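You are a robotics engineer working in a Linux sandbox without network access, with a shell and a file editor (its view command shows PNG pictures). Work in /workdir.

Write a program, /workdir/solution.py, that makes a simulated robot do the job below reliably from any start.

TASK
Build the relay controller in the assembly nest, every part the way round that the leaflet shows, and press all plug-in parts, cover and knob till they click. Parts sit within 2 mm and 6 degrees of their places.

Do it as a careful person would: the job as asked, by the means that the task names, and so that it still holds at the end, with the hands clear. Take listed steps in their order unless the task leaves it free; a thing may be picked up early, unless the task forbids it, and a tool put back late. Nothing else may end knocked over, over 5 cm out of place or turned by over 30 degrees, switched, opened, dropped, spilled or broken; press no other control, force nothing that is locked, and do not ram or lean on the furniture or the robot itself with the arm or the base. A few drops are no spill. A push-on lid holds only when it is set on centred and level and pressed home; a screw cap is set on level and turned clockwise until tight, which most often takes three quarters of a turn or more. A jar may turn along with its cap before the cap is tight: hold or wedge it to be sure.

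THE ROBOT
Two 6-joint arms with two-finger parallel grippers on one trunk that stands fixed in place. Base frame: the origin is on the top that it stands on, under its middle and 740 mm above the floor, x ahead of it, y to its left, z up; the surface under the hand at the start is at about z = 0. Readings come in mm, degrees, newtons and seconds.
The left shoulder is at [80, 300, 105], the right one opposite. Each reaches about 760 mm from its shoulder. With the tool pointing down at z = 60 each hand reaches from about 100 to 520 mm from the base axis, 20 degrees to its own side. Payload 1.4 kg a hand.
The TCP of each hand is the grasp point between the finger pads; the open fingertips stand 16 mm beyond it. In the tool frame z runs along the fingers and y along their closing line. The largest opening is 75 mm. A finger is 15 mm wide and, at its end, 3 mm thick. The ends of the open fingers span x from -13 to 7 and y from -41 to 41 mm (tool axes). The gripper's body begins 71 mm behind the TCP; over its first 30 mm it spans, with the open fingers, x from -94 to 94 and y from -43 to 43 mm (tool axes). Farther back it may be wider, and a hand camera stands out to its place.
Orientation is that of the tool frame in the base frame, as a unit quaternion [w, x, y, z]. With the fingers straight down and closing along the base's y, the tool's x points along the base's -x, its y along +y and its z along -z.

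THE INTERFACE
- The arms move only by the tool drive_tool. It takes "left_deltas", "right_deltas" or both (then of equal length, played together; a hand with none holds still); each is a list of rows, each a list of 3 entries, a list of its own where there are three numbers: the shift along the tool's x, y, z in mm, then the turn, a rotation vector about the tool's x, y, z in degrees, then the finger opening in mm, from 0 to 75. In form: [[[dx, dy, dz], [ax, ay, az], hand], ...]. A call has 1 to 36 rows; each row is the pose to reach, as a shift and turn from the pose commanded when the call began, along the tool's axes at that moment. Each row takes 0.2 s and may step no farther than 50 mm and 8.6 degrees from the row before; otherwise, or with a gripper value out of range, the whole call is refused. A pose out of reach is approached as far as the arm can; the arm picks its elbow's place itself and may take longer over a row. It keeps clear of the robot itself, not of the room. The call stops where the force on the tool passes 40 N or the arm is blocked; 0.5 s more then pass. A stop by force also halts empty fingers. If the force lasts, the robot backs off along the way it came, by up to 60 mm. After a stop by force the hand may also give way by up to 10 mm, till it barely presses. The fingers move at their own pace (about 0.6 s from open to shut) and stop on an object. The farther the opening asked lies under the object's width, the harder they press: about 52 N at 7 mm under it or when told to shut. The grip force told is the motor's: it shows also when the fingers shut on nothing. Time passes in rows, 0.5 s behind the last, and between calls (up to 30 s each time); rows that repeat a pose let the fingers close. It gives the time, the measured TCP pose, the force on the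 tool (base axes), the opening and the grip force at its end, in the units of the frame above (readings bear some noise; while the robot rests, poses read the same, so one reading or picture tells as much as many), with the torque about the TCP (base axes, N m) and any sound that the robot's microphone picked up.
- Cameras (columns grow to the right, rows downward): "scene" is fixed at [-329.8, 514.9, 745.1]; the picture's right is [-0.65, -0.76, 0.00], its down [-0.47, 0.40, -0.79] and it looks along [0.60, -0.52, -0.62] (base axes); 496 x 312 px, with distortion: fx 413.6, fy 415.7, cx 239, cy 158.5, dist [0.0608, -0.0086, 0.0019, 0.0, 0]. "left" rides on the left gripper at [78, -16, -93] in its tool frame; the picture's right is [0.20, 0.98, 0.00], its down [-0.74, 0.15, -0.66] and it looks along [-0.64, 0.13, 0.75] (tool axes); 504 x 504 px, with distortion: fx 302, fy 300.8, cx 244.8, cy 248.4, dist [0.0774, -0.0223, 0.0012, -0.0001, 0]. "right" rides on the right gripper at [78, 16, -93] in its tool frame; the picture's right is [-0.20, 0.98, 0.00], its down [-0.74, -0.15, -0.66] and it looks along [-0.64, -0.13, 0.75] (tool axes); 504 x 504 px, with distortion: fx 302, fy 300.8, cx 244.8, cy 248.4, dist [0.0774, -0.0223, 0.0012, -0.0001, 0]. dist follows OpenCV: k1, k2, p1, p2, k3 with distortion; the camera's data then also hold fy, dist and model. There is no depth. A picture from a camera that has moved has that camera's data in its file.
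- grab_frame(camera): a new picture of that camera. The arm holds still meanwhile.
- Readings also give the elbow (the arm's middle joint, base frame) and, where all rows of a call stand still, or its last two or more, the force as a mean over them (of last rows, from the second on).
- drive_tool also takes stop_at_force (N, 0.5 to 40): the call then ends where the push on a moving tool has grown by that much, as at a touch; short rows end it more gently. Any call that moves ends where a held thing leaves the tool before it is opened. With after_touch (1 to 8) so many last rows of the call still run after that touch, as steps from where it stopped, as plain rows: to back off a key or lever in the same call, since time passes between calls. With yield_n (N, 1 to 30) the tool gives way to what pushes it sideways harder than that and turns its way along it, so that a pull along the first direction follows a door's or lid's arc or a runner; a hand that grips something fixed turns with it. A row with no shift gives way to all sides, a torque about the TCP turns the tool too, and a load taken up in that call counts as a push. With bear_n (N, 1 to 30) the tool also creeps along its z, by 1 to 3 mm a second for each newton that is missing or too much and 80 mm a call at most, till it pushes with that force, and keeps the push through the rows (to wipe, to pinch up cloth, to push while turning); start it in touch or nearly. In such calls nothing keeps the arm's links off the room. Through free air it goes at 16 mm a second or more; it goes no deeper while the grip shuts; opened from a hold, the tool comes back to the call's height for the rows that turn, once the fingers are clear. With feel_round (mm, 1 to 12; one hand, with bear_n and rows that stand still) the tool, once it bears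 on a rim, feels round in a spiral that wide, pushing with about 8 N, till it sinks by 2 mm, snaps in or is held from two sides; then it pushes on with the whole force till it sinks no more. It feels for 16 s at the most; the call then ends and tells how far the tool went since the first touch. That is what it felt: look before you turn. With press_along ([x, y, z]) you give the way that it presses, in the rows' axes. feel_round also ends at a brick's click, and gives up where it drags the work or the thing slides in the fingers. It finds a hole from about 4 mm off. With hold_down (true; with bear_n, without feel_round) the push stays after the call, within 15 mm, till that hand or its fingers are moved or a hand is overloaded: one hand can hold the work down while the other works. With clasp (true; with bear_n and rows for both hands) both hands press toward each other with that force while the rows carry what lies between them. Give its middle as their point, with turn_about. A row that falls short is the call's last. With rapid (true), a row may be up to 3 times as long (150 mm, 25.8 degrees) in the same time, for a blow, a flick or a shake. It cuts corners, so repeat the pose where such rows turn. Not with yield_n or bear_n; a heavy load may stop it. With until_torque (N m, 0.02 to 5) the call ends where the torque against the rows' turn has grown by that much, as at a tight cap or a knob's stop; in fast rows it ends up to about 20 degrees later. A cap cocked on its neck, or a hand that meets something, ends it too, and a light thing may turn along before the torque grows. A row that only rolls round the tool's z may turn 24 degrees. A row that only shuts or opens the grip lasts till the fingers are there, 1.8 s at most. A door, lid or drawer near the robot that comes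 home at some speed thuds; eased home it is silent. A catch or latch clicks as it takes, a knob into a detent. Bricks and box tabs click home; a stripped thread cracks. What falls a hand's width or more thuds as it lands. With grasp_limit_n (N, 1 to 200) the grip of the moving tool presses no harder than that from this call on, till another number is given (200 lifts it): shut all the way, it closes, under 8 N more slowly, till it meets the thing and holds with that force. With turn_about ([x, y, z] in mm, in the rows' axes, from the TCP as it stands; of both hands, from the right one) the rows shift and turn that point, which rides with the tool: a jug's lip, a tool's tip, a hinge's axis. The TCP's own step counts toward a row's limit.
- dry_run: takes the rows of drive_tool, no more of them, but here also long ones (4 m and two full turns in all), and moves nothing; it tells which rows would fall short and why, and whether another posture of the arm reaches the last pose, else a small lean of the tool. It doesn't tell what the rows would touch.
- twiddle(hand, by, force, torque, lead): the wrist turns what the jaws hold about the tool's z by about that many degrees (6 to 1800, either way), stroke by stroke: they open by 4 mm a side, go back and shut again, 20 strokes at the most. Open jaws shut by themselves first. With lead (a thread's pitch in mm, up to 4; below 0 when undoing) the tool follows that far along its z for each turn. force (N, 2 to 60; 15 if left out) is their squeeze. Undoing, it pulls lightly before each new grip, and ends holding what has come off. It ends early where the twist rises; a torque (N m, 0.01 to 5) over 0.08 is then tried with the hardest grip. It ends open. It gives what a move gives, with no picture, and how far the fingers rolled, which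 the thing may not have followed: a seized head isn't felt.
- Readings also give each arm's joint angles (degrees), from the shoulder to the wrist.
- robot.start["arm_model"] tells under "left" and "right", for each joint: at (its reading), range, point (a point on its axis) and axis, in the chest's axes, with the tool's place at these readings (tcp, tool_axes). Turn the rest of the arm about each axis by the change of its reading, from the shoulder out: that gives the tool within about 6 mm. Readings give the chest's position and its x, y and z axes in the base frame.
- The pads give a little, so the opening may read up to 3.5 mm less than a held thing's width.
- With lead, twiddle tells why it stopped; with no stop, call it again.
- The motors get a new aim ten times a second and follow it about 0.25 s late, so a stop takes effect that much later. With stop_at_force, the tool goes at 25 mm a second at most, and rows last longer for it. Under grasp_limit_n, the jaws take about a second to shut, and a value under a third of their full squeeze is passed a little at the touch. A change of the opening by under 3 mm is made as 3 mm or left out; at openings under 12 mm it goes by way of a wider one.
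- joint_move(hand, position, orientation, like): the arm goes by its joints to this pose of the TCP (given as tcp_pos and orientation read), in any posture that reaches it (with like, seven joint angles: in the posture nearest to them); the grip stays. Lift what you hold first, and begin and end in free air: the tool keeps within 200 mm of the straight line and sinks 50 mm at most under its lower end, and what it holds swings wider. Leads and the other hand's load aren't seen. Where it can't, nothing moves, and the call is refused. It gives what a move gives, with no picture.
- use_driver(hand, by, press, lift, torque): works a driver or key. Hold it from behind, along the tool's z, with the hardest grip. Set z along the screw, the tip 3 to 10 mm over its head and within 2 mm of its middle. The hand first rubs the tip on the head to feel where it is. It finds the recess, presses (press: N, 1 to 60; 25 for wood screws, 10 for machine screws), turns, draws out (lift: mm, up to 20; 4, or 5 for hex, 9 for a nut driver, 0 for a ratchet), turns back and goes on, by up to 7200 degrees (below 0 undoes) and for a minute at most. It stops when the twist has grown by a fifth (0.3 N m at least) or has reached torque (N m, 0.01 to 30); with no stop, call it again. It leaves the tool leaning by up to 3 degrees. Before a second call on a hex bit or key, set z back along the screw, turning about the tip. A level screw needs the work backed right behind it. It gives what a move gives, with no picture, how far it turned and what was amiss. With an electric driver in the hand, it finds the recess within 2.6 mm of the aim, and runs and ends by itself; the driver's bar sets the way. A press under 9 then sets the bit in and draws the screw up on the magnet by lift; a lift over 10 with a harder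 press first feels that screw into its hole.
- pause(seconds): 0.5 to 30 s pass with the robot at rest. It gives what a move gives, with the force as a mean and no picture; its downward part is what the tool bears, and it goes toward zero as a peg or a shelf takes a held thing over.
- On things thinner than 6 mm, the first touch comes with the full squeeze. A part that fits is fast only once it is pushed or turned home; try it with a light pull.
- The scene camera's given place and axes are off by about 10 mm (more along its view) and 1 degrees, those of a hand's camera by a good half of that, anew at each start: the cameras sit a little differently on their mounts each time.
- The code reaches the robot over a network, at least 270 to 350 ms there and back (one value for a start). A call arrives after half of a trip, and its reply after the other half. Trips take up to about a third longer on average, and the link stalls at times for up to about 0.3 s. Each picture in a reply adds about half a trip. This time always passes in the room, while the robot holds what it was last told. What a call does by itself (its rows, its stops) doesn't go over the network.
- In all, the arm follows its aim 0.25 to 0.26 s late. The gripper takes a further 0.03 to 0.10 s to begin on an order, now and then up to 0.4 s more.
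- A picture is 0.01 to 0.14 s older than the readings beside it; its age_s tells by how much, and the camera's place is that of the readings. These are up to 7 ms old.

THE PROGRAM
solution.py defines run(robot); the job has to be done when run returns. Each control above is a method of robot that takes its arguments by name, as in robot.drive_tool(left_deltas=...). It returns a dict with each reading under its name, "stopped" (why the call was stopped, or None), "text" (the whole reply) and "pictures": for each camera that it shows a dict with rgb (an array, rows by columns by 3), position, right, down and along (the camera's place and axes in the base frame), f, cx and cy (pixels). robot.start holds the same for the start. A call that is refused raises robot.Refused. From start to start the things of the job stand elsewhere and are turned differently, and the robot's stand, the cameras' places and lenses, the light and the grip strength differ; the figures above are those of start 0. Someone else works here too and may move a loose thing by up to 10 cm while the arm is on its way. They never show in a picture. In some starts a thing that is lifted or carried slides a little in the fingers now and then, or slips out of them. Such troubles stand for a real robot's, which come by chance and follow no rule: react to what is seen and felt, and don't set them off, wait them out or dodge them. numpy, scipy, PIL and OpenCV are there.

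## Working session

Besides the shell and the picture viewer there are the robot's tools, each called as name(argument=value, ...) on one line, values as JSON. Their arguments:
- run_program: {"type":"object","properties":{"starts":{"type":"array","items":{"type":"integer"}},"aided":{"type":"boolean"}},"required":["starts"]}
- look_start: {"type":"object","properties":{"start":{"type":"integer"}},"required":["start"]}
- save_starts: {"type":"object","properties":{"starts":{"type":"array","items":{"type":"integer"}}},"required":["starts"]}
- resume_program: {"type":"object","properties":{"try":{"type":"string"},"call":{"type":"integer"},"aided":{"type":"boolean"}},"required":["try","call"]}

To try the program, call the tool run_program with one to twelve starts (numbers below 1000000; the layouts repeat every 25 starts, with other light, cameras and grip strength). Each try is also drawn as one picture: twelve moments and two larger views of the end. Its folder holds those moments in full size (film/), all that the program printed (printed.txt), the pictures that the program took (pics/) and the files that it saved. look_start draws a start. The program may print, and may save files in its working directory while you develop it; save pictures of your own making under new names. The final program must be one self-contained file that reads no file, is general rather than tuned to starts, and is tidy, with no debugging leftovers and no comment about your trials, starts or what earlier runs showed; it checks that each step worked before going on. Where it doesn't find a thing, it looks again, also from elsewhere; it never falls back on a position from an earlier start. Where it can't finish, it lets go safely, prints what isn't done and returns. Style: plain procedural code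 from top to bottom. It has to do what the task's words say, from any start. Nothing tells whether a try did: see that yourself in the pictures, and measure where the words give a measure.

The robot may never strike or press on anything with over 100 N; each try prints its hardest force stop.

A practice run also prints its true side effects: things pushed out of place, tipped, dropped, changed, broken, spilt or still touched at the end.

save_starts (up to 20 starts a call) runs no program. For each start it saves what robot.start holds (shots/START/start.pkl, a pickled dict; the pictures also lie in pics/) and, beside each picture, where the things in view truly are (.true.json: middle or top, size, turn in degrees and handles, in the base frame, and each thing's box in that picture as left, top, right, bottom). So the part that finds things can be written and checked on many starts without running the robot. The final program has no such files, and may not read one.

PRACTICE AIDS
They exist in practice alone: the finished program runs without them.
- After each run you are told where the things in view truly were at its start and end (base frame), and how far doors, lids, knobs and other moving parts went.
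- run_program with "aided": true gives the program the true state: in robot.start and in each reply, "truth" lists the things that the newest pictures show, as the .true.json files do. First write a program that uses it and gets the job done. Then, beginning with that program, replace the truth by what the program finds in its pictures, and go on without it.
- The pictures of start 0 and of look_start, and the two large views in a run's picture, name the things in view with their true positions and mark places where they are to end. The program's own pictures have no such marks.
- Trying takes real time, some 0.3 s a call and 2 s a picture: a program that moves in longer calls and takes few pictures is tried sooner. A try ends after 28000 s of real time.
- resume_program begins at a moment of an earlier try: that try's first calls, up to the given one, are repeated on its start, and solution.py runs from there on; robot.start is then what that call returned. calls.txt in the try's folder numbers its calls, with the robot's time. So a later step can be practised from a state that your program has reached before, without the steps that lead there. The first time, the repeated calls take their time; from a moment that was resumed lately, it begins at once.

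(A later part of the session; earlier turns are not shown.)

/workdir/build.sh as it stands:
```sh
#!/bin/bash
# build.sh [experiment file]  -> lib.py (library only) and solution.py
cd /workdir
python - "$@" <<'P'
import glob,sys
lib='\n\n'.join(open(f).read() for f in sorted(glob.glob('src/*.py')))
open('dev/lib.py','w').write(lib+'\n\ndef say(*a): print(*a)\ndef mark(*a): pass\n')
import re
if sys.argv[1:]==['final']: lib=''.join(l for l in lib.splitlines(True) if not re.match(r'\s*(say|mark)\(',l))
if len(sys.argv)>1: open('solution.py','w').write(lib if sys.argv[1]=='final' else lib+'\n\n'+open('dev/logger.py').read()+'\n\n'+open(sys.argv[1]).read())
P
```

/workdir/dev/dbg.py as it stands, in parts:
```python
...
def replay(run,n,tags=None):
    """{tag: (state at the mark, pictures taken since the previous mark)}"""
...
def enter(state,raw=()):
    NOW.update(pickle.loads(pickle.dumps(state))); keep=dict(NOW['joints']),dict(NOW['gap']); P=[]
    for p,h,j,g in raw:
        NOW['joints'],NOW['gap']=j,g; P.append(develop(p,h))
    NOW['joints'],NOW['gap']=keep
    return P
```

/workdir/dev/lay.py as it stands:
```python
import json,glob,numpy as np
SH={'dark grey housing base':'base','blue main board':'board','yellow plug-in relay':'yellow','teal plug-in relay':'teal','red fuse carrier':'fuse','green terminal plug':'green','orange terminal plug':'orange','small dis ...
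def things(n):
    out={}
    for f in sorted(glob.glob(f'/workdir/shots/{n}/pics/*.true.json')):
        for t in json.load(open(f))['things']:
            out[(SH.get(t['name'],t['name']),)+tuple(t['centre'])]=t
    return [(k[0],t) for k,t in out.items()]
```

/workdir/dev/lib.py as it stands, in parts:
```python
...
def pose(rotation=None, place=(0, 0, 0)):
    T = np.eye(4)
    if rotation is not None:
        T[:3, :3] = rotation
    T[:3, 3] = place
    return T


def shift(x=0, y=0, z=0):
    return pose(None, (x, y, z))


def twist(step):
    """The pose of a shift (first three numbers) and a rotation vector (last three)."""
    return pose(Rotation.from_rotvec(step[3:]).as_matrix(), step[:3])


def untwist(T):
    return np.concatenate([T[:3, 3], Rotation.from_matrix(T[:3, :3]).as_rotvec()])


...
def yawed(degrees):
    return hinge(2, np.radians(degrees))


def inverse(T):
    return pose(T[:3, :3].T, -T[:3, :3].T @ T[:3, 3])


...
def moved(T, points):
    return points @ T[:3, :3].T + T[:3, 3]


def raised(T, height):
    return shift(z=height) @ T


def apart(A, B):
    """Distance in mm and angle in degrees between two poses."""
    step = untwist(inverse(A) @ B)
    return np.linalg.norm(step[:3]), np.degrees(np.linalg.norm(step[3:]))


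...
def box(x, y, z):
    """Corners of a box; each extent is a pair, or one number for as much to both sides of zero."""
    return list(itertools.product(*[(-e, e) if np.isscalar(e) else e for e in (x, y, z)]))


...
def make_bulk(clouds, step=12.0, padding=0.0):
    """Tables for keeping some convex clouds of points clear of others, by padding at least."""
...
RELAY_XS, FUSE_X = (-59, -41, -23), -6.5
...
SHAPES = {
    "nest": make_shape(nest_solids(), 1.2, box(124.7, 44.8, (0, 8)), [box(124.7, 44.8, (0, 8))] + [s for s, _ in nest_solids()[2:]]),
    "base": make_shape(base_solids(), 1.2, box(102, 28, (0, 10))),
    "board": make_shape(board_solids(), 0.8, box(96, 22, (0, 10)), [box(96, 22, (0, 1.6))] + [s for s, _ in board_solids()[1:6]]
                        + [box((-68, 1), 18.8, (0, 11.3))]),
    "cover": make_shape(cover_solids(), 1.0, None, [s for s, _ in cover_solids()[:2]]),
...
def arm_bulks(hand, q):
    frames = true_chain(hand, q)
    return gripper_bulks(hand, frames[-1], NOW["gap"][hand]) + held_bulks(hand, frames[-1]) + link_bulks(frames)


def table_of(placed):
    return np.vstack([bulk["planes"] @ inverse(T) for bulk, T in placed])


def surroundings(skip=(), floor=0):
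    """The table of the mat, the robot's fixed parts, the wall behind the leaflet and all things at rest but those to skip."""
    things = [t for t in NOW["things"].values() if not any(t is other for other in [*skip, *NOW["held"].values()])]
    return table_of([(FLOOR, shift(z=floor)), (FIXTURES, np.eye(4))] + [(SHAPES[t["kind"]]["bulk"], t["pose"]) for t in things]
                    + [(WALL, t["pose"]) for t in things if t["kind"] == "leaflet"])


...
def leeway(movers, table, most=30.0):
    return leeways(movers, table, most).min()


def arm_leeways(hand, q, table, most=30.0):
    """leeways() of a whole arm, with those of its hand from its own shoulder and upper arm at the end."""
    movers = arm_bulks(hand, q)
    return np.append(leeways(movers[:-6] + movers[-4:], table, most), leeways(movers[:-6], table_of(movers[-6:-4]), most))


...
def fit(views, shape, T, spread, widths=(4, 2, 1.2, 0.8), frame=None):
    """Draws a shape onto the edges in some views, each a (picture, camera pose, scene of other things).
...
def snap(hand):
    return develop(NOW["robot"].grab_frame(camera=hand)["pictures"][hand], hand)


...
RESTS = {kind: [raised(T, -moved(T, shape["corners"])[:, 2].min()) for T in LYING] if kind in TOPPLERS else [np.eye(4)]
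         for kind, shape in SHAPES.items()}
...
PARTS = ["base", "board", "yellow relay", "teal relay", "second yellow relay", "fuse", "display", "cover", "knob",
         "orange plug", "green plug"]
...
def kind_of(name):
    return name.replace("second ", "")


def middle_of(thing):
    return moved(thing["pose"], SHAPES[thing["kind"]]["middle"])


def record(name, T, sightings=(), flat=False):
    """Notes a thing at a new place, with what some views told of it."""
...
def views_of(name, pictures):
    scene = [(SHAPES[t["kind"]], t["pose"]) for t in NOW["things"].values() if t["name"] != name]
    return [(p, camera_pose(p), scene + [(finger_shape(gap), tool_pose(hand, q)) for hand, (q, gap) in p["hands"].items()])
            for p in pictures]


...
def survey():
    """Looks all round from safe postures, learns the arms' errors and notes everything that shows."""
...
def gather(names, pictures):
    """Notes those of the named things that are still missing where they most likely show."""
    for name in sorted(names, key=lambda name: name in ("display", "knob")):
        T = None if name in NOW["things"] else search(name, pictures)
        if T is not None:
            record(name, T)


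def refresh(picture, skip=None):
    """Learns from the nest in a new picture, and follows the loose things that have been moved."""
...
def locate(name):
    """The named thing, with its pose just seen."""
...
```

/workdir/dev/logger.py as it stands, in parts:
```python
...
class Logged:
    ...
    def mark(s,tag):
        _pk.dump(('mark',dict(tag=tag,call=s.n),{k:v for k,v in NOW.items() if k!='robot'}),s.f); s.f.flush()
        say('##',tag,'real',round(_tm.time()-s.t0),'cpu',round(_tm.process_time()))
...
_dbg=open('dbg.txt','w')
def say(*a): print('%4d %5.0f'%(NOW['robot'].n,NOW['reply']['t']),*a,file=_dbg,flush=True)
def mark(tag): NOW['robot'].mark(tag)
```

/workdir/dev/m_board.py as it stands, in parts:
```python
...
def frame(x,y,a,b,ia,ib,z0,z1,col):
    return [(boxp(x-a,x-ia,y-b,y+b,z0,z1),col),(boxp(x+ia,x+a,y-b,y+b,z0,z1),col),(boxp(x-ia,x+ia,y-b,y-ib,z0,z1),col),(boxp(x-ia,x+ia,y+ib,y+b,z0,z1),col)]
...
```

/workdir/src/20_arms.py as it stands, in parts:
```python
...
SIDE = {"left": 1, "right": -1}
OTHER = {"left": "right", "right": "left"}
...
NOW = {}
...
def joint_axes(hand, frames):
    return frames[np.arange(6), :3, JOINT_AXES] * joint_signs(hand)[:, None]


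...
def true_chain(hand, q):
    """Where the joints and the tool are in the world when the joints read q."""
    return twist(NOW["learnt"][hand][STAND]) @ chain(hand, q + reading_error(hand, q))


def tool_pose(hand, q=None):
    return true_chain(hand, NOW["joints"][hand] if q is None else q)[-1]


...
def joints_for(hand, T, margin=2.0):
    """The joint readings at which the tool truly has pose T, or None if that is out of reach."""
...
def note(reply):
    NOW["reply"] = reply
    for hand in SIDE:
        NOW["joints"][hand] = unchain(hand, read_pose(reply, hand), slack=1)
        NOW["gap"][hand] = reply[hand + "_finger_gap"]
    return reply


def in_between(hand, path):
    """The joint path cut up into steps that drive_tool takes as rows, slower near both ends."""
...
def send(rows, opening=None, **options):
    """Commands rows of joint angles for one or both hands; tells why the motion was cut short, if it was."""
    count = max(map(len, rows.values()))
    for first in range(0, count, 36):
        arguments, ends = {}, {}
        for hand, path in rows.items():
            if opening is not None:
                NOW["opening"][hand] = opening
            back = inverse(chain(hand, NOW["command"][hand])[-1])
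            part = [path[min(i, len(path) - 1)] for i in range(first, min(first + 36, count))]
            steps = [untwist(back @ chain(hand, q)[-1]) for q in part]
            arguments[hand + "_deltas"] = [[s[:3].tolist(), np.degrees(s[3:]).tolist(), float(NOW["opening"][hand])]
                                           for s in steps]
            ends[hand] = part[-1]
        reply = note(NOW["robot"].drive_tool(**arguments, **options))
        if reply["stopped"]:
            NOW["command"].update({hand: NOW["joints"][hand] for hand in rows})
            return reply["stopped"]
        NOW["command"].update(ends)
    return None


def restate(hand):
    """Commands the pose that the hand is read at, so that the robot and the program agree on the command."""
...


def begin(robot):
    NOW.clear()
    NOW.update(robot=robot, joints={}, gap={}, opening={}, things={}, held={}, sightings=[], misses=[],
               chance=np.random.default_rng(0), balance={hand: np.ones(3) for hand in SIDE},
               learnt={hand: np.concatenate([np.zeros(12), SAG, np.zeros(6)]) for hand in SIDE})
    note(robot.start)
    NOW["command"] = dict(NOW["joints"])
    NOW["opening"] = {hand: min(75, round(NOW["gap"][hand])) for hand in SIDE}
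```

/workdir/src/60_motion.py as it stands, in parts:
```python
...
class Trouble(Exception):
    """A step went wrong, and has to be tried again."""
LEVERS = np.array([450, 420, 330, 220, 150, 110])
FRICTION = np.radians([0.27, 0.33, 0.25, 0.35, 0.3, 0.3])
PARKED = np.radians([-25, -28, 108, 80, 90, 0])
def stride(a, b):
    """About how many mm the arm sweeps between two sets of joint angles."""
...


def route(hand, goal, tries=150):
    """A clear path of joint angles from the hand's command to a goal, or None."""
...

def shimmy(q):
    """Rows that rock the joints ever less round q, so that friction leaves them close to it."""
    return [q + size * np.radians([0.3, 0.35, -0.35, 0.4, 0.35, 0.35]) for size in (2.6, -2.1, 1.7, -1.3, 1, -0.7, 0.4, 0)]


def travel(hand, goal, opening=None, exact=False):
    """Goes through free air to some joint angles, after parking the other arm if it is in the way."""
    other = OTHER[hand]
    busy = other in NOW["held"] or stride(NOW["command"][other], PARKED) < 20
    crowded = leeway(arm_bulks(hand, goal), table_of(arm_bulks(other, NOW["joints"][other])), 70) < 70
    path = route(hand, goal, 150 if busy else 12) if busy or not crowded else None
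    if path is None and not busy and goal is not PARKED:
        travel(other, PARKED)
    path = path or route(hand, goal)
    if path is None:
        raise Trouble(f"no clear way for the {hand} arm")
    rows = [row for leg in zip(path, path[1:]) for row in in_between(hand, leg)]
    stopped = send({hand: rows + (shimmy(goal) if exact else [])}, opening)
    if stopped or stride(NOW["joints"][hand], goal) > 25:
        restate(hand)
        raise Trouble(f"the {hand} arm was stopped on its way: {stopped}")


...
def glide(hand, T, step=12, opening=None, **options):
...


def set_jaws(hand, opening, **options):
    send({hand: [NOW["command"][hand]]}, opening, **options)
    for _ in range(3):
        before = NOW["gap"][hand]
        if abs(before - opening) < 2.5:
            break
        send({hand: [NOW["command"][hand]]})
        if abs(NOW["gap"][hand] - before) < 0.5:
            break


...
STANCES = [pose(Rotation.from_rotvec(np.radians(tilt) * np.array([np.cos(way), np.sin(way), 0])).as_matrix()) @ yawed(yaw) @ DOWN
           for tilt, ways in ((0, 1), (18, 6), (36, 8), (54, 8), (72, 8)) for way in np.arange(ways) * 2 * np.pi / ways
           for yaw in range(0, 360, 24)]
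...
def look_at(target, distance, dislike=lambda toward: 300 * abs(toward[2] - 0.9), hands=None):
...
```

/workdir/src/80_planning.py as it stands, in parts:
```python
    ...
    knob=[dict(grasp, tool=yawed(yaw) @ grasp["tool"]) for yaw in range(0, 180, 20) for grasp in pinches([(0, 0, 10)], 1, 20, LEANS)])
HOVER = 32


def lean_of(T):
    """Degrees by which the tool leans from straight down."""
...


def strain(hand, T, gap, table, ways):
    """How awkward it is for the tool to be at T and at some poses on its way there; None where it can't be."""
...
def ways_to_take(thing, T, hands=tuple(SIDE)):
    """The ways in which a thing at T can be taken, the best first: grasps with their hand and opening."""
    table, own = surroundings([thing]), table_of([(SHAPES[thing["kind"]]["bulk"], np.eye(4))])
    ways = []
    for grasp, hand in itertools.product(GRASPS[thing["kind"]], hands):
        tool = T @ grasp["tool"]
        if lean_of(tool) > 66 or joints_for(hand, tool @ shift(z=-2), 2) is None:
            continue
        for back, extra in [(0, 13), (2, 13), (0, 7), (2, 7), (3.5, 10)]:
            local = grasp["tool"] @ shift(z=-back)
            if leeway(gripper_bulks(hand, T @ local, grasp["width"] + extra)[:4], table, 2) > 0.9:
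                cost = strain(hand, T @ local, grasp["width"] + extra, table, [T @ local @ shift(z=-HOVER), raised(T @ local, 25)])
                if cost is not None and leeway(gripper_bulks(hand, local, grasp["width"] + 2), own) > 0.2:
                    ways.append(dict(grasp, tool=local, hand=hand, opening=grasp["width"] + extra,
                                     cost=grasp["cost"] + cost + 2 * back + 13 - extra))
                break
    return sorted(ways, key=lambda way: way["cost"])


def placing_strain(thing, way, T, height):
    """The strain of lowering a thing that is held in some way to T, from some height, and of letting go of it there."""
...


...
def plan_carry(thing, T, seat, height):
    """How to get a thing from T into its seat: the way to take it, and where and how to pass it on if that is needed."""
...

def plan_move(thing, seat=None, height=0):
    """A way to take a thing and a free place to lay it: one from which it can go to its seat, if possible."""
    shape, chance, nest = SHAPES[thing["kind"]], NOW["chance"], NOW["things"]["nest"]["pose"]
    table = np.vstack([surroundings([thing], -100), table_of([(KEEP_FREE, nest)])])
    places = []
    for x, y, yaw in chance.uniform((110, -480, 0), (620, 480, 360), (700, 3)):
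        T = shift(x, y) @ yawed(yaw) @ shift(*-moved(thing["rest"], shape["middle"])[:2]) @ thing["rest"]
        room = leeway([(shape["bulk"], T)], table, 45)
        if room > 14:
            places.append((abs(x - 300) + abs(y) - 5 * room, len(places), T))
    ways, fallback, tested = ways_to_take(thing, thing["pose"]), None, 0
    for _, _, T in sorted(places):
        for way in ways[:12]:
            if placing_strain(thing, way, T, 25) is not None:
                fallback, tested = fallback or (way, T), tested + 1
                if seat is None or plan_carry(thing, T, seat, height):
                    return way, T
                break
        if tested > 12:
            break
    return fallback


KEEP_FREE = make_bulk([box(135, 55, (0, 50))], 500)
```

```bash
cd /workdir; grep -v '^ *[0-9]* *[0-9]*     \[' runs/015_start1/dbg.txt;  grep '^ *[0-9]* *[0-9]*     \[' runs/015_start1/dbg.txt | head -24
```

```text
  96   189 ramp 1 moved [ 0.06 -0.28  0.16 -0.17 -0.01  0.04] lead [ 0.08 -0.3  -0.47  0.73  0.15 -0.02]
  97   190 ramp 1 moved [ 0.1  -0.22 -0.07  0.45  0.22 -0.03] lead [ 0.13 -0.22 -0.25  0.43  0.08  0.16]
  98   191 ramp 1 moved [-0.01 -0.03 -0.01  0.09 -0.08  0.07] lead [ 0.29 -0.34 -0.08  0.49  0.3   0.24]
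  99   192 ramp 1 moved [ 0.23 -0.15  0.28  0.02  0.12  0.02] lead [ 0.21 -0.34 -0.22  0.62  0.33  0.37]
 100   194 ramp 1 moved [ 0.01 -0.22  0.    0.16  0.1   0.02] lead [ 0.34 -0.27 -0.07  0.61  0.38  0.51]
 101   195 ramp 1 moved [ 0.59 -0.25  0.2   0.25  0.57  0.5 ] lead [-0.1  -0.17 -0.12  0.51 -0.03  0.15]
 102   196 ramp 1 moved [ 0.03 -0.05  0.13  0.08 -0.07 -0.09] lead [ 0.03 -0.27 -0.1   0.58  0.19  0.39]
 103   197 ramp 1 moved [ 0.12 -0.31  0.27 -0.08  0.23  0.71] lead [ 0.06 -0.11 -0.22  0.81  0.11 -0.17]
 104   198 ramp 1 moved [ 0.02  0.05 -0.05  0.25  0.09 -0.2 ] lead [ 0.18 -0.31 -0.03  0.71  0.17  0.18]
 105   199 ramp 1 moved [ 0.1  -0.18  0.11  0.32  0.02 -0.03] lead [ 0.23 -0.28  0.01  0.54  0.31  0.36]
 106   200 ramp -1 moved [ 0.02  0.01  0.02 -0.03  0.    0.02] lead [ 0.06 -0.14 -0.15  0.42  0.15  0.19]
 107   201 ramp -1 moved [-0.16 -0.04  0.05 -0.07  0.1   0.18] lead [ 0.06  0.05 -0.35  0.34 -0.1  -0.14]
 108   202 ramp -1 moved [ 0.04  0.03 -0.08 -0.04 -0.05 -0.1 ] lead [-0.13  0.17 -0.42  0.23 -0.2  -0.19]
 109   203 ramp -1 moved [-0.29  0.05  0.02 -0.03 -0.2  -0.2 ] lead [ 0.    0.27 -0.59  0.11 -0.15 -0.14]
 110   204 ramp -1 moved [ 0.02  0.5  -0.5   0.1   0.05 -0.01] lead [-0.16 -0.09 -0.24 -0.13 -0.35 -0.29]
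 111   206 ramp -1 moved [-0.37  0.07 -0.17 -0.21 -0.26 -0.2 ] lead [ 0.05 -0.01 -0.22 -0.07 -0.24 -0.24]
 112   207 ramp -1 moved [ 0.03 -0.06  0.08 -0.2   0.06  0.06] lead [-0.12  0.2  -0.45 -0.02 -0.45 -0.45]
 113   208 ramp -1 moved [ 0.02  0.29 -0.21  0.08 -0.05 -0.01] lead [-0.29  0.06 -0.39 -0.25 -0.55 -0.59]
 114   209 ramp -1 moved [-0.33  0.09 -0.11 -0.01 -0.33 -0.8 ] lead [-0.11  0.12 -0.43 -0.4  -0.37  0.06]
 115   210 ramp -1 moved [-0.15  0.08 -0.23 -0.27 -0.14 -0.14] lead [-0.11  0.19 -0.36 -0.27 -0.37  0.05]
 119   214 A [-0.07 -0.02 -0.21] [ 0.13  0.57 -0.27] [ 0.57  1.24 -0.  ] [ 1.05 -0.14  0.36]
 123   219 A [ 0.7  -0.61  0.99] [-0.09 -1.01 -0.3 ] [ 2.16 -0.75 -0.24] [ 0.29 -0.11  0.77]
 127   223 A [0.25 0.07 0.5 ] [-0.6   0.87  0.52] [ 0.67 -1.44  0.45] [ 1.36 -0.75 -0.3 ]
 131   228 A [ 0.2  -0.87  0.51] [0.42 0.62 0.28] [-0.26  0.03 -0.04] [0.38 0.31 0.13]
 135   232 A [ 0.05 -0.99 -0.02] [ 0.82  0.08 -0.17] [-0.15  0.79  0.01] [-0.51 -0.79 -0.38]
 139   236 A [ 0.85 -0.1   0.29] [-0.8   0.53  0.91] [ 1.01 -0.41 -0.3 ] [-0.7  -0.96  0.4 ]
 143   241 A [0.08 0.2  0.29] [ 0.84 -1.51  0.06] [ 0.49 -0.89  0.26] [-0.38 -0.48  0.38]
 147   245 A [ 0.49 -0.8   0.5 ] [0.18 0.1  0.52] [ 0.15  0.39 -0.67] [-1.29  1.02 -0.07]
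 151   250 A [ 0.21 -1.22  0.67] [ 1.14  0.53 -0.1 ] [0.11 0.46 0.19] [-0.67 -1.22 -0.07]
 155   254 A [ 2.03 -0.58  0.9 ] [-0.75  0.97 -0.1 ] [0.09 0.06 0.96] [-0.62 -1.02  0.29]
 159   258 A [1.4  0.49 0.76] [ 0.5  -0.37  0.85] [ 1.14  0.49 -0.32] [-0.55 -0.46  0.5 ]
 163   263 A [ 0.78 -0.12  0.07] [-1.33  0.87 -1.52] [ 0.62 -0.24 -0.34] [-0.45 -0.2   0.59]
 167   267 A [0.22 1.15 1.09] [ 0.51 -0.5  -0.89] [ 0.07 -1.53  1.87] [ 0.02  1.03 -0.5 ]
 171   272 A [-0.16  0.76  0.81] [ 1.4   0.71 -0.18] [ 0.38 -0.64  0.52] [-0.09 -0.22  0.36]
 116   211     [ 0.05 -0.14  0.18 -0.19  0.07 -0.09] [-0.14  0.09 -0.18 -0.47 -0.31 -0.3 ]
 117   212     [-0.04 -0.02  0.08 -0.07 -0.16  0.55] [ 0.15 -0.25  0.26 -0.54  0.05  0.26]
 118   213     [ 0.25  0.06 -0.14  0.39  0.1   0.  ] [ 0.06 -0.19  0.11 -0.15 -0.11  0.26]
 119   214     [ 0.22 -0.12 -0.07 -0.    0.08 -0.08] [ 0.41  0.11 -0.24  0.24  0.29  0.18]
 120   216     [ 0.05 -0.31  0.02 -0.21  0.08  0.32] [ 0.46 -0.54  0.2   0.04  0.37  0.53]
 121   217     [-0.26  0.42 -0.27  0.09 -0.32 -0.12] [ 0.2  -0.13 -0.07 -0.15  0.06  0.41]
 122   218     [ 0.36  0.02 -0.15 -0.25 -0.03  0.45] [ 0.17  0.25 -0.33 -0.   -0.24  0.24]
 123   219     [-0.02 -0.26  0.05 -0.06  0.01  0.04] [ 0.17 -0.01 -0.27 -0.31 -0.2   0.28]
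 124   220     [ 0.01 -0.29  0.14 -0.14  0.01  0.07] [ 0.2  -0.05 -0.13 -0.45 -0.2   0.35]
 125   221     [-0.06 -0.14  0.06  0.21  0.07 -0.01] [ 0.13 -0.37  0.23 -0.24 -0.14  0.33]
 126   222     [-0.1   0.29 -0.39  0.17 -0.18 -0.43] [-0.29 -0.09 -0.16  0.41  0.03 -0.08]
 127   223     [ 0.26 -0.28  0.21 -0.53  0.03  0.06] [-0.02 -0.05  0.03 -0.11 -0.18 -0.15]
 128   224     [-0.03  0.02 -0.14  0.    0.04 -0.17] [ 0.16  0.25 -0.31 -0.24 -0.19  0.04]
 129   225     [ 0.13 -0.3   0.17 -0.07  0.06  0.  ] [-0.05 -0.05 -0.14 -0.31 -0.16 -0.21]
 130   226     [-0.08 -0.11  0.15 -0.15 -0.05  0.11] [ 0.11 -0.34  0.32 -0.47  0.16 -0.1 ]
 131   228     [-0.05  0.06 -0.1   0.24 -0.23 -0.41] [-0.24 -0.29  0.22 -0.22 -0.02 -0.2 ]
 132   229     [-0.03  0.07 -0.05 -0.17  0.04  0.01] [ 0.16 -0.22  0.17 -0.42 -0.17 -0.2 ]
 133   230     [ 0.27 -0.06  0.   -0.13  0.16  0.38] [ 0.08  0.17 -0.17 -0.55 -0.05  0.17]
 134   231     [ 0.1  -0.01 -0.01  0.14  0.14  0.31] [ 0.29 -0.24 -0.18 -0.41  0.35  0.52]
 135   232     [-0.3   0.22 -0.04 -0.02 -0.32 -0.48] [-0.01 -0.01 -0.21  0.22  0.03  0.04]
 136   233     [ 0.14 -0.23  0.08 -0.15  0.02  0.04] [-0.05  0.   -0.14  0.09 -0.19 -0.17]
 137   234     [-0.1  -0.16  0.01  0.2   0.18  0.13] [ 0.09 -0.39  0.18 -0.05 -0.03 -0.08]
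 138   235     [ 0.11  0.1  -0.1  -0.03 -0.15 -0.21] [-0.08 -0.29  0.07  0.22  0.06  0.  ]
 139   236     [-0.31 -0.01  0.02 -0.13 -0.13 -0.11] [-0.12  0.22 -0.15  0.11 -0.34 -0.32]
```

```bash
cd /workdir; cat > /tmp/l.py <<'P'
import sys; sys.path.insert(0,'/workdir/dev')
from lay import *
Z={'base':7,'board':13,'yellow':7,'teal':7,'fuse':5,'green':7,'orange':7,'display':18,'cover':20,'knob':8}
pts=[]
for n in range(25):
    t=things(n); d=dict(t); tr=d.get('tray'); 
    if not tr: print(n,'no tray'); continue
    a=np.radians(tr['yaw']); R=np.array([[np.cos(a),-np.sin(a)],[np.sin(a),np.cos(a)]]); o=np.array(tr['centre'][:2])-R@[270,0]
    odd=[]
    for k,v in t:
        if k in Z:
            p=R.T@(np.array(v['centre'][:2])-o); pts.append(p)
            if abs(v['centre'][2]-Z[k])>1 or v['tilt'] not in (0,90): odd.append(f"{k}({p[0]:.0f},{p[1]:.0f},z{v['centre'][2]:.0f},t{v['tilt']})")
    print(n,'nest',o.round(),tr['yaw'],len(t),' '.join(odd))
pts=np.array(pts); print(pts.min(0),pts.max(0))
P
python /tmp/l.py
```

```text
0 nest [300. -70.] -90.0 14 teal(120,55,z13,t76) fuse(103,11,z23,t8)
1 nest [300. 130.] -90.0 13 
2 nest [375. 163.] -135.0 14 teal(6,16,z15,t90) yellow(20,-47,z13,t106)
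3 nest [375. 163.] -135.0 14 yellow(-25,56,z13,t104) fuse(-28,-15,z13,t90)
4 nest [375. 163.] -135.0 13 
5 nest [300. 230.] -90.0 14 teal(115,-52,z11,t86) fuse(-47,6,z13,t90)
6 nest [300. -70.] -90.0 14 
7 nest [375. 163.] -135.0 14 
8 nest [375. 163.] -135.0 14 yellow(-11,12,z15,t90) teal(-12,-49,z12,t106)
9 nest [ 403. -191.] -45.0 14 yellow(12,13,z15,t90)
10 nest [375. 163.] -135.0 13 yellow(-43,7,z15,t90) teal(32,59,z12,t109)
11 nest [300. -70.] -90.0 13 
12 nest [300. 230.] -90.0 13 teal(95,34,z24,t8)
13 nest [300. -70.] -90.0 14 fuse(-3,48,z13,t90)
14 nest [375. 163.] -135.0 14 yellow(22,56,z13,t111)
15 nest [300.  30.] -90.0 14 
16 nest [375. 163.] -135.0 14 
17 nest [375. 163.] -135.0 14 yellow(53,1,z15,t90)
18 nest [361. 108.] -136.0 14 
19 nest [300. 130.] -90.0 14 teal(39,-57,z10,t84)
20 nest [300.  30.] -90.0 13 
21 nest [375. 163.] -135.0 13 
22 nest [300. -70.] -90.0 14 
23 nest [164. -66.] -85.0 14 fuse(-21,156,z13,t90)
24 nest [375. 163.] -135.0 14 yellow(-62,8,z15,t90)
[-411.38113808 -227.35395001] [471.         390.72598308]
```

View /workdir/runs/013_start4/film.png

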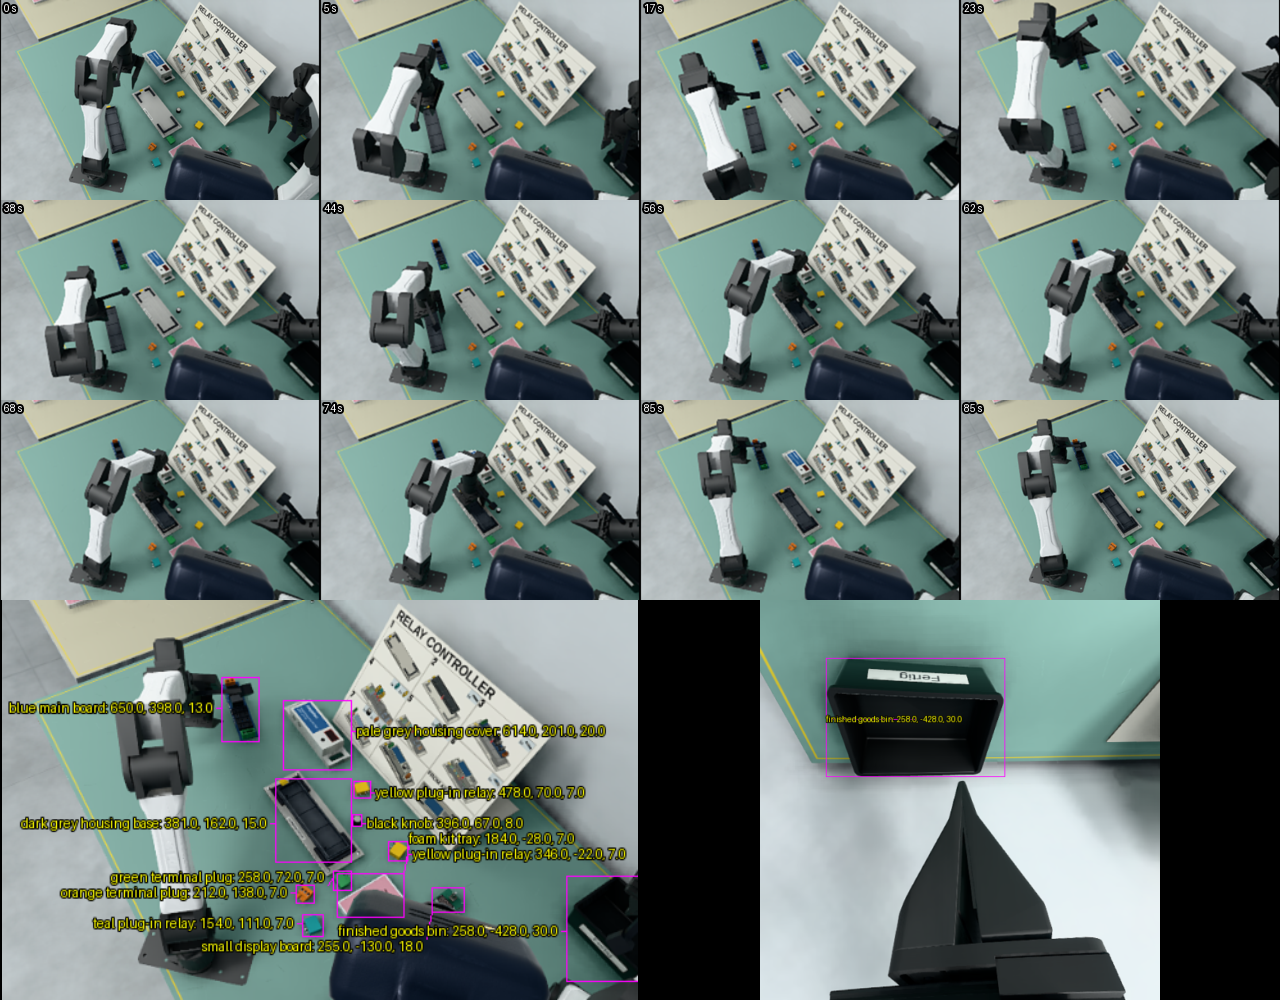

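```bash
cd /workdir
python - <<'P'
import re
s=open('src/60_motion.py').read()
a=s.index('def shimmy(q):'); b=s.index('def travel(')
s=s[:a]+s[b:]
s=s.replace('def travel(hand, goal, opening=None, exact=False):','def travel(hand, goal, opening=None):')
s=s.replace('''    rows = [row for leg in zip(path, path[1:]) for row in in_between(hand, leg)]
    stopped = send({hand: rows + (shimmy(goal) if exact else [])}, opening)
''','''    stopped = send({hand: [row for leg in zip(path, path[1:]) for row in in_between(hand, leg)]}, opening)
''')
s=s.replace('FRICTION = np.radians([0.27, 0.33, 0.25, 0.35, 0.3, 0.3])','FRICTION = np.radians([0.18, 0.22, 0.2, 0.3, 0.25, 0.25])\nSTIFFNESS = np.array([80, 80, 80, 30, 16, 15])')
s=s.replace('''def set_jaws(''','''def settle(hand, T, points, slack):
    """Goes to a tool pose nearby, again and again till some points of the tool frame stray by less than slack sideways."""
    aim = T
    for _ in range(7):
        if glide(hand, aim, 9):
            raise Trouble(f"the {hand} hand was stopped")
        miss = moved(T, points) - moved(tool_pose(hand), points)
        if np.linalg.norm(miss * (1, 1, 0.4), axis=1).max() < slack:
            break
        aim = shift(*0.35 * miss.mean(0).clip(-4, 4)) @ aim
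    say("   settled", _, miss.mean(0))


def push(hand, point, forces):
    """Presses at a point of the tool frame with some forces in turn, and lets off again."""
    q = NOW["joints"][hand]
    frames = true_chain(hand, q)
    levers = np.cross(joint_axes(hand, frames), moved(frames[-1], point) - frames[:6, :3, 3]) / 1000
    rows = [q + levers @ force / STIFFNESS for force in forces]
    send({hand: rows + [q + (rows[-1] - q) * share for share in (1, 1, 0.5, 0)]})


def set_jaws(''')
open('src/60_motion.py','w').write(s)

s=open('src/20_arms.py').read()
s=s.replace('''    NOW["reply"] = reply
''','''    NOW["reply"] = reply
    NOW["clicks"] += any(sound in str(reply.get("heard")) for sound in ("snap", "click"))
    say("      heard", reply["heard"]) if "heard" in reply else None
''')
s=s.replace('''sightings=[], misses=[],''','''sightings=[], misses=[], clicks=0, doubt=0,''')
s=s.replace('''        if reply["stopped"]:
''','''        if reply["stopped"]:
            say("      stopped:", reply["stopped"], reply.get("the %s tool went since the first touch" % hand))
''')
open('src/20_arms.py','w').write(s)

s=open('src/80_planning.py').read()
s=s.replace('''cost=grasp["cost"] + cost + 2 * back + 13 - extra))''','''cost=grasp["cost"] + cost + 2 * back + 13 - extra + NOW["chance"].uniform(0, NOW["doubt"])))''')
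a=s.index('def plan_move(')
s=s[:a]+'''def free_places(thing):
    """Poses in which a thing could rest on the mat, clear of the nest and of everything else; the handiest first."""
    shape, nest = SHAPES[thing["kind"]], NOW["things"]["nest"]["pose"]
    table = np.vstack([surroundings([thing], -100), table_of([(KEEP_FREE, nest)])])
    places = []
    for x, y, yaw in NOW["chance"].uniform((170, -450, 0), (560, 450, 360), (700, 3)):
        T = shift(x, y) @ yawed(yaw) @ shift(*-moved(thing["rest"], shape["middle"])[:2]) @ thing["rest"]
        room = leeway([(shape["bulk"], T)], table, 50)
        if room > 14 and (np.abs(moved(inverse(nest), T[:3, 3])[:2]) < (450, 240)).all():
            places.append((abs(x - 330) + 0.5 * abs(y) - 6 * room, len(places), T))
    return [T for _, _, T in sorted(places)]


def plan_move(thing, ways, seat, height):
    """One of some ways to hold a thing and a free place to lay it: one from which it can go to its seat, if possible."""
    fallback, tested = None, 0
    for T in free_places(thing):
        way = next((way for way in ways if placing_strain(thing, way, T, 25) is not None), None)
        if way:
            fallback, tested = fallback or (way, T), tested + 1
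            if plan_carry(thing, T, seat, height):
                return way, T
        if tested > 12:
            break
    return fallback
'''
s=s.replace('HOVER = 32\n','HOVER = 32\nKEEP_FREE = make_bulk([box(130, 50, (0, 50))], 500)\n')
open('src/80_planning.py','w').write(s)
P
cat > src/85_handling.py <<'P'
# ---------------------------------------------------------------- handling

FINGERTIPS = np.array([(0, 0, 16.0)])


def follow_hands():
    for hand, thing in NOW["held"].items():
        thing["pose"] = tool_pose(hand) @ thing["grip"]


def sight(thing, picture, spread=(2.5, 2.5, 1.5, 1, 1, 2)):
    """A thing's pose as one picture shows it, and the share of its edges that were found."""
    follow_hands()
    T, quality, _ = fit(views_of(thing["name"], [picture]), SHAPES[thing["kind"]], thing["pose"], spread, (7, 4, 2.5, 1.4, 0.8))
    return T, quality


def sight_held(hand, picture):
    """Learns from the hand's own picture how a thing sits between its fingers, even if it has slid."""
    thing, pads = held_by(hand), tool_pose(hand, picture["joints"]) @ shift(z=10)
    follow_hands()
    views, shape, spread = views_of(thing["name"], [picture]), SHAPES[thing["kind"]], np.array([2.5, 0.6, 2.5, 1.5, 4, 1.5])
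    best = (0, None)
    for attempt in range(12):
        slid = NOW["chance"].normal(size=6) * (4, 0, 4, 0, 0.15, 0) * (attempt > 0)
        T, quality, _ = fit(views, shape, pads @ twist(slid) @ shift(z=-10) @ thing["grip"], spread, (7, 4, 2.5, 1.4, 0.8), pads)
        best = max(best, (quality - 0.06 * (attempt > 0), T), key=lambda result: result[0])
        if best[0] > 0.7:
            break
    say("   held q %.2f" % best[0], attempt, np.round(untwist(inverse(pads) @ best[1] @ inverse(thing["grip"]) @ shift(z=10)) * [1, 1, 1, 57, 57, 57], 1))
    if best[0] < 0.35:
        raise Trouble(f"the {thing['name']} doesn't sit between the fingers as it should")
    thing["grip"] = shift(z=10) @ inverse(pads) @ best[1]
    follow_hands()


def held_by(hand):
    """The thing that a hand holds. If it has slipped out, it is thought to lie below the hand."""
    thing = NOW["held"][hand]
    if NOW["gap"][hand] < 0.5 * thing["width"]:
        del NOW["held"][hand]
        record(thing["name"], shift(*tool_pose(hand)[:2, 3]) @ RESTS[thing["kind"]][0])
        raise Trouble(f"the {thing['name']} slipped out of the fingers")
    return thing


def reach(hand, T, opening=None):
    """Goes through free air to a tool pose."""
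    q = joints_for(hand, T, 0)
    if q is None:
        raise Trouble(f"the {hand} arm can't reach that far")
    if stride(q, NOW["joints"][hand]) > 40:
        travel(hand, q, opening)
    else:
        glide(hand, T, opening=opening)


def close_on(thing, way):
    """Brings the open fingers round a thing, by sight, and closes them; gives its pose in the tool frame."""
    hand, T = way["hand"], thing["pose"]
    for _ in range(3):
        reach(hand, T @ way["tool"] @ shift(z=-HOVER), way["opening"])
        T, quality = sight(thing, snap(hand), (4, 4, 4, 3, 3, 3) if "grip" in thing else (2.5, 2.5, 1, 1, 1, 2))
        off = untwist(inverse(tool_pose(hand) @ shift(z=HOVER)) @ T @ way["tool"])
        say("   hover q %.2f" % quality, np.round(off * [1, 1, 1, 57, 57, 57], 1))
        if quality < 0.4:
            raise Trouble(f"the {thing['name']} isn't where it was")
        if np.linalg.norm(off[:2]) < 4.5:
            break
    settle(hand, T @ way["tool"], FINGERTIPS, 1.8)
    off = untwist(inverse(T @ way["tool"]) @ tool_pose(hand))
    set_jaws(hand, 0, grasp_limit_n=45)
    say("   closed", np.round(off * [1, 1, 1, 57, 57, 57], 1), NOW["gap"][hand], way["width"])
    if not -4 < NOW["gap"][hand] - way["width"] < 2.5:
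        draw_back(hand, way["opening"], HOVER)
        raise Trouble(f"the fingers missed the {thing['name']}")
    return shift(-off[0], 0, -off[2]) @ inverse(way["tool"])


def draw_back(hand, opening, distance):
    set_jaws(hand, opening)
    glide(hand, tool_pose(hand) @ shift(z=-distance))


def take(thing, way):
    """Picks a thing up."""
    hand = way["hand"]
    grip = close_on(thing, way)
    NOW["held"][hand] = record(thing["name"], thing["pose"])
    NOW["held"][hand].update(grip=grip, width=way["width"])
    glide(hand, raised(tool_pose(hand), 25))
    sight_held(hand, snap(hand))


def pass_on(giver, place, taking):
    """Passes the held thing to the other hand."""
    thing = held_by(giver)
    reach(giver, place @ inverse(thing["grip"]))
    sight_held(giver, snap(giver))
    grip = close_on(thing, taking)
    opening = thing["width"] + 12
    thing.update(grip=grip, width=taking["width"])
    NOW["held"] = {taking["hand"]: thing}
    draw_back(giver, opening, HOVER)
    sight_held(taking["hand"], snap(taking["hand"]))


def let_go(hand, T):
    """Opens the fingers and draws them back; the thing is thought to stay at T."""
    thing = NOW["held"].pop(hand)
    placed = record(thing["name"], T)
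    draw_back(hand, thing["width"] + 7, 20)
    return placed


def lay_down(hand, T):
    reach(hand, raised(T, 25) @ inverse(held_by(hand)["grip"]))
    sight_held(hand, snap(hand))
    glide(hand, raised(T, -1) @ inverse(held_by(hand)["grip"]), 6)
    let_go(hand, T)
P
cat > src/90_job.py <<'P'
# ---------------------------------------------------------------- the job

# For each part: its seat in the nest's frame, the thing by which it is lined up, and the heights above the seat
# at which that is done. It first touches a little below the last of them.
SEATS = {"base": (shift(z=8), "nest", (18, 10)),
         "board": (shift(z=13.2), "nest", (19, 11)),
         "yellow relay": (shift(RELAY_XS[0], 0, 15.2), "board", (16, 8)),
         "teal relay": (shift(RELAY_XS[1], 0, 15.2), "board", (16, 8)),
         "second yellow relay": (shift(RELAY_XS[2], 0, 15.2), "board", (16, 8)),
         "fuse": (shift(FUSE_X, 0, 15.5), "board", (16, 8)),
         "display": (shift(48, 0, 27.2), "board", (18, 10)),
         "cover": (shift(z=16), "nest", (57, 22, 13)),
         "knob": (shift(48, -12, 55.2), "cover", (17, 9)),
         "orange plug": (shift(88, 0, 23), "cover", (18, 10)),
         "green plug": (shift(-88, 0, 23) @ yawed(180), "cover", (18, 10))}
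LAID_IN = ("base", "board")


def seat_of(name):
    return NOW["things"]["nest"]["pose"] @ SEATS[name][0]


def seen_seat(name, picture):
    """A part's seat as one picture shows it."""
    anchor = SEATS[name][1]
    T, quality = sight(NOW["things"][anchor], picture, (2.5, 2.5, 1.5, 0.5, 0.5, 0.7))
    say("   anchor q %.2f" % quality, (T - NOW["things"][anchor]["pose"])[:3, 3])
    if quality < 0.4:
        raise Trouble(f"the {anchor} isn't where it was")
    return T @ inverse(SEATS[anchor][0] if anchor in SEATS else np.eye(4)) @ SEATS[name][0]


def put_aside(name):
    """Lays a part on a free place, from which it can be built in."""
    thing = NOW["things"][name]
    ways = [dict(hand=hand, tool=inverse(thing["grip"]), width=thing["width"]) for hand in NOW["held"]]
    move = plan_move(thing, ways or ways_to_take(thing, thing["pose"])[:12], seat_of(name), SEATS[name][2][0])
    if move is None:
        raise Trouble(f"the {name} can't be moved")
    say("move", name, move[0]["hand"], move[0].get("cost"), move[1][:3, 3])
    if not ways:
        take(thing, move[0])
    lay_down(move[0]["hand"], move[1])


def clear_nest():
    """Moves the parts that lie on the nest or against it."""
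    nest = NOW["things"]["nest"]
    for _ in range(6):
        picture = look_at(middle_of(nest), 260)
        refresh(picture)
        gather(PARTS, [picture])
        zone = table_of([(KEEP_FREE, nest["pose"])])

        def in_the_way(name):
            return leeway([(SHAPES[kind_of(name)]["bulk"], NOW["things"][name]["pose"])], zone) < 0

        names = [name for name in PARTS[1:] if name in NOW["things"] and in_the_way(name)]
        if not names:
            return
        for name in names:
            locate(name)
            if in_the_way(name):
                put_aside(name)
    raise Trouble("the nest can't be cleared")


def fetch(name):
    """Gets a part into a hand that can build it in, laying it elsewhere first if need be."""
    for _ in range(4):
        thing = locate(name)
        plan = plan_carry(thing, thing["pose"], seat_of(name), SEATS[name][2][0])
        if plan is None:
            put_aside(name)
            continue
        way, place, taking = plan
        say("carry", name, way["hand"], "cost %.0f" % way["cost"], "handover" if taking else "direct")
        mark("plan " + name)
        take(thing, way)
        if taking:
            pass_on(way["hand"], place, taking)
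        return
    raise Trouble(f"the {name} can't be brought to its seat")


def misfit(name, T, seat):
    """How far the part at T is from its seat: sideways at most, and upward at most."""
    corners = SHAPES[kind_of(name)]["corners"]
    off = moved(T, corners[::2]) - moved(seat, corners[::2])
    if name == "knob":
        off = (T - seat)[None, :3, 3]
    say("   misfit", np.round(untwist(inverse(seat) @ T) * [1, 1, 1, 57, 57, 57], 1))
    return np.linalg.norm(off[:, :2], axis=1).max(), off[:, 2].max()


def insert(name):
    """Puts the held part into its seat by sight and feel, and lets go of it there."""
    hand, heights = next(iter(NOW["held"])), SEATS[name][2]
    thing, seat = held_by(hand), seat_of(name)
    underside = SHAPES[thing["kind"]]["corners"][::2]
    turn = min([yawed(angle) for angle in range(0, 360, {"fuse": 180, "knob": 1}.get(name, 360))],
               key=lambda turn: apart(turn, NOW["turn"])[1]) if 0 else np.eye(4)
    reach(hand, raised(seat, heights[0]) @ inverse(thing["grip"]))
    for attempt in range(4):
        for height in heights:
            picture = snap(hand)
            sight_held(hand, picture)
            seat = seen_seat(name, picture)
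            settle(hand, raised(seat, height) @ inverse(thing["grip"]), moved(thing["grip"], underside), 1.0 if height == heights[-1] else 2.5)
        mark("lined " + name)
        if name in LAID_IN and attempt == 0:
            glide(hand, raised(seat, -7) @ inverse(thing["grip"]), 4)
            restate(hand)
        else:
            send({hand: [NOW["command"][hand]] * 3}, bear_n=10 if name in LAID_IN else 30, feel_round=3,
                 press_along=(-tool_pose(hand)[2, :3]).tolist())
        picture = snap(hand)
        sight_held(hand, picture)
        seat = seen_seat(name, picture)
        sideways, upward = misfit(name, thing["pose"], seat)
        if NOW["clicks"] or sideways < 2.5 and upward < (1.5 if name in LAID_IN else 3):
            let_go(hand, seat_of(name))["built"] = True
            return
        glide(hand, raised(tool_pose(hand), heights[-2] - upward))
    raise Trouble(f"the {name} doesn't go in")


def press_home(name):
    """Presses on a part with the closed fingertips."""
    thing = NOW["things"][name]
    spot = moved(thing["pose"], np.array((0, 8, 20.3) if name == "display" else (0, 0, SHAPES[thing["kind"]]["corners"][-1, 2])))
    table = surroundings([thing])
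    tools = [(hand, shift(*spot) @ stance @ shift(z=-16)) for hand in SIDE for stance in STANCES if lean_of(stance) < 20]
    costs = [(strain(hand, T, 0, table, [raised(T, 18)]), k) for k, (hand, T) in enumerate(tools)]
    hand, T = tools[min([(cost + 0.02 * stride(joints_for(*tools[k]), NOW["joints"][tools[k][0]]), k) for cost, k in costs if cost is not None])[1]]
    glide(hand, raised(tool_pose(hand), 12))
    reach(hand, raised(T, 18), 0)
    T = seen_seat(name, snap(hand)) @ inverse(thing["pose"]) @ T
    settle(hand, raised(T, 5), FINGERTIPS, 1.5)
    glide(hand, raised(T, -2), 4)
    push(hand, FINGERTIPS[0], [(0, 0, -force) for force in range(4, 37, 4)])
    glide(hand, raised(T, 18))


def build_in(name):
    if name == "base":
        clear_nest()
    fetch(name)
    mark("held " + name)
    NOW["clicks"] = 0
    insert(name)
    for _ in range(3):
        if name in LAID_IN or NOW["clicks"]:
            return
        press_home(name)
    NOW["things"][name]["built"] = False
    raise Trouble(f"the {name} doesn't click")


def free_hands():
    """Lays aside what is still held."""
    for hand in list(NOW["held"]):
        set_jaws(hand, 0)
        put_aside(held_by(hand)["name"])


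def assemble(names):
    for name in names:
        for attempt in range(8):
            try:
                NOW["doubt"] = 12 * attempt
                free_hands()
                build_in(name)
                mark("built " + name)
                break
            except Trouble as trouble:
                say("TROUBLE", trouble)
                mark("trouble " + name)
        else:
            return name
    return None
P
python - <<'P'
s=open('/workdir/src/90_job.py').read()
a=s.index('    turn = min('); b=s.index('    reach(hand, raised(seat, heights[0])')
open('/workdir/src/90_job.py','w').write(s[:a]+s[b:])
P
cat > exp/full.py <<'P'
def run(robot):
    robot=Logged(robot)
    try:
        begin(robot); survey(); mark('survey')
        left=assemble(PARTS); say('LEFT',left)
        for hand in SIDE: travel(hand,PARKED)
    except Exception: say(_tb.format_exc())
P
sed -i "s/^def say(\*a): print('%4d %5.0f'%(NOW\['robot'\].n,NOW\['reply'\]\['t'\])/def say(*a): print('%4d %5.0f'%(NOW['robot'].n,NOW['reply']['t'])/" dev/logger.py
./build.sh exp/full.py; cat > /tmp/a.py <<'P'
import sys; sys.path.insert(0,'/workdir/dev')
from dbg import *
R=replay(13,4); enter(R['built base'][0]); NOW['doubt']=0
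th=NOW['things']['board']; th['pose'][:3,3]=[653,389,-1.1]
W=ways_to_take(th,th['pose'])
for w in W[:6]:
    T=th['pose']@w['tool']@shift(z=-HOVER); q=joints_for(w['hand'],T,0)
    table = np.vstack([surroundings(floor=35), table_of(arm_bulks(OTHER[w['hand']], NOW['joints'][OTHER[w['hand']]]))])
    t=time.time(); print(w['hand'],w['cost'],lean_of(T),np.degrees(q),np.sort(arm_leeways(w['hand'],q,table,60))[:6],route(w['hand'],q) is not None,time.time()-t)
P
python /tmp/a.py
```

```text
left 28.29762571112699 39.96270951854498 [ -5.77  50.86  54.51  37.44 106.79  22.26] [-1.75 18.   23.08 29.88 32.78 40.91] True 0.18571901321411133
left 34.29762129547379 49.962702159122976 [ -4.24  41.87  77.04  14.29 111.04  20.4 ] [-8.54 18.   18.92 28.62 33.95 40.79] True 0.18921375274658203
left 41.53046361312093 19.962742024814148 [-4.21 48.7  52.24 61.33 99.77 27.78] [-1.98 16.08 26.58 32.48 58.35 60.  ] True 0.026544809341430664
left 49.6033442272795 29.962720800391363 [ -2.19  36.81  75.53  41.02 104.84  27.88] [-5.03 15.7  29.3  29.43 52.52 58.52] True 0.023451805114746094
left 56.97635693928497 39.96270951854498 [ -0.01  29.03  92.71  22.68 110.22  27.14] [-8.68 15.76 25.78 26.02 32.02 32.02] True 0.030507802963256836
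```

```bash
cd /workdir; cat > /tmp/a.py <<'P'
import sys; sys.path.insert(0,'/workdir/dev')
from dbg import *
R=replay(13,4); J=dict(NOW['joints']); G=dict(NOW['gap']); enter(R['built base'][0]); NOW['doubt']=0
NOW['joints']=J; NOW['gap']=G; NOW['command']=dict(J)
th=NOW['things']['board']; th['pose'][:3,3]=[653,389,-1.1]
W=ways_to_take(th,th['pose']); print({h:np.degrees(q) for h,q in J.items()},G, tool_pose('left'))
table = np.vstack([surroundings(floor=35), table_of(arm_bulks('right', NOW['joints']['right']))])
print(np.sort(arm_leeways('left',J['left'],table,60))[:6])
for w in W[:3]:
    T=th['pose']@w['tool']@shift(z=-HOVER); q=joints_for(w['hand'],T,0)
    t=time.time(); print(w['hand'],w['cost'],lean_of(T),np.degrees(q),np.sort(arm_leeways(w['hand'],q,table,60))[:6],route(w['hand'],q) is not None,time.time()-t)
print(tail if 0 else open('/workdir/runs/013_start4/calls.txt').read()[-120:])
P
python /tmp/a.py
```

```text
{'left': array([-20.35,  35.93,  81.01,  28.92,  79.45,  82.44]), 'right': array([-25.03, -28.34, 108.34,  80.04,  89.58,   0.01])} {'left': 63.4, 'right': 0.0} [[  0.08  -0.81   0.59 595.  ]
 [ -0.99  -0.1   -0.   411.33]
 [  0.06  -0.58  -0.81  68.35]
 [  0.     0.     0.     1.  ]]
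[ 0.25 28.76 31.56 35.35 48.39 52.69]
left 28.29762571112699 39.96270951854498 [ -5.77  50.86  54.51  37.44 106.79  22.26] [-1.75 18.   23.08 29.88 32.78 40.91] True 0.27704739570617676
left 34.29762129547379 49.962702159122976 [ -4.24  41.87  77.04  14.29 111.04  20.4 ] [-8.54 18.   18.92 28.62 33.95 40.79] True 0.22228765487670898
left 41.53046361312093 19.962742024814148 [-4.21 48.7  52.24 61.33 99.77 27.78] [-1.98 16.08 26.58 32.48 58.35 60.  ] True 0.023169517517089844
0 s drive_tool
45 75.2 s drive_tool
46 75.7 s grab_frame
47 80.0 s drive_tool
48 80.4 s grab_frame
49 85.3 s drive_tool
```

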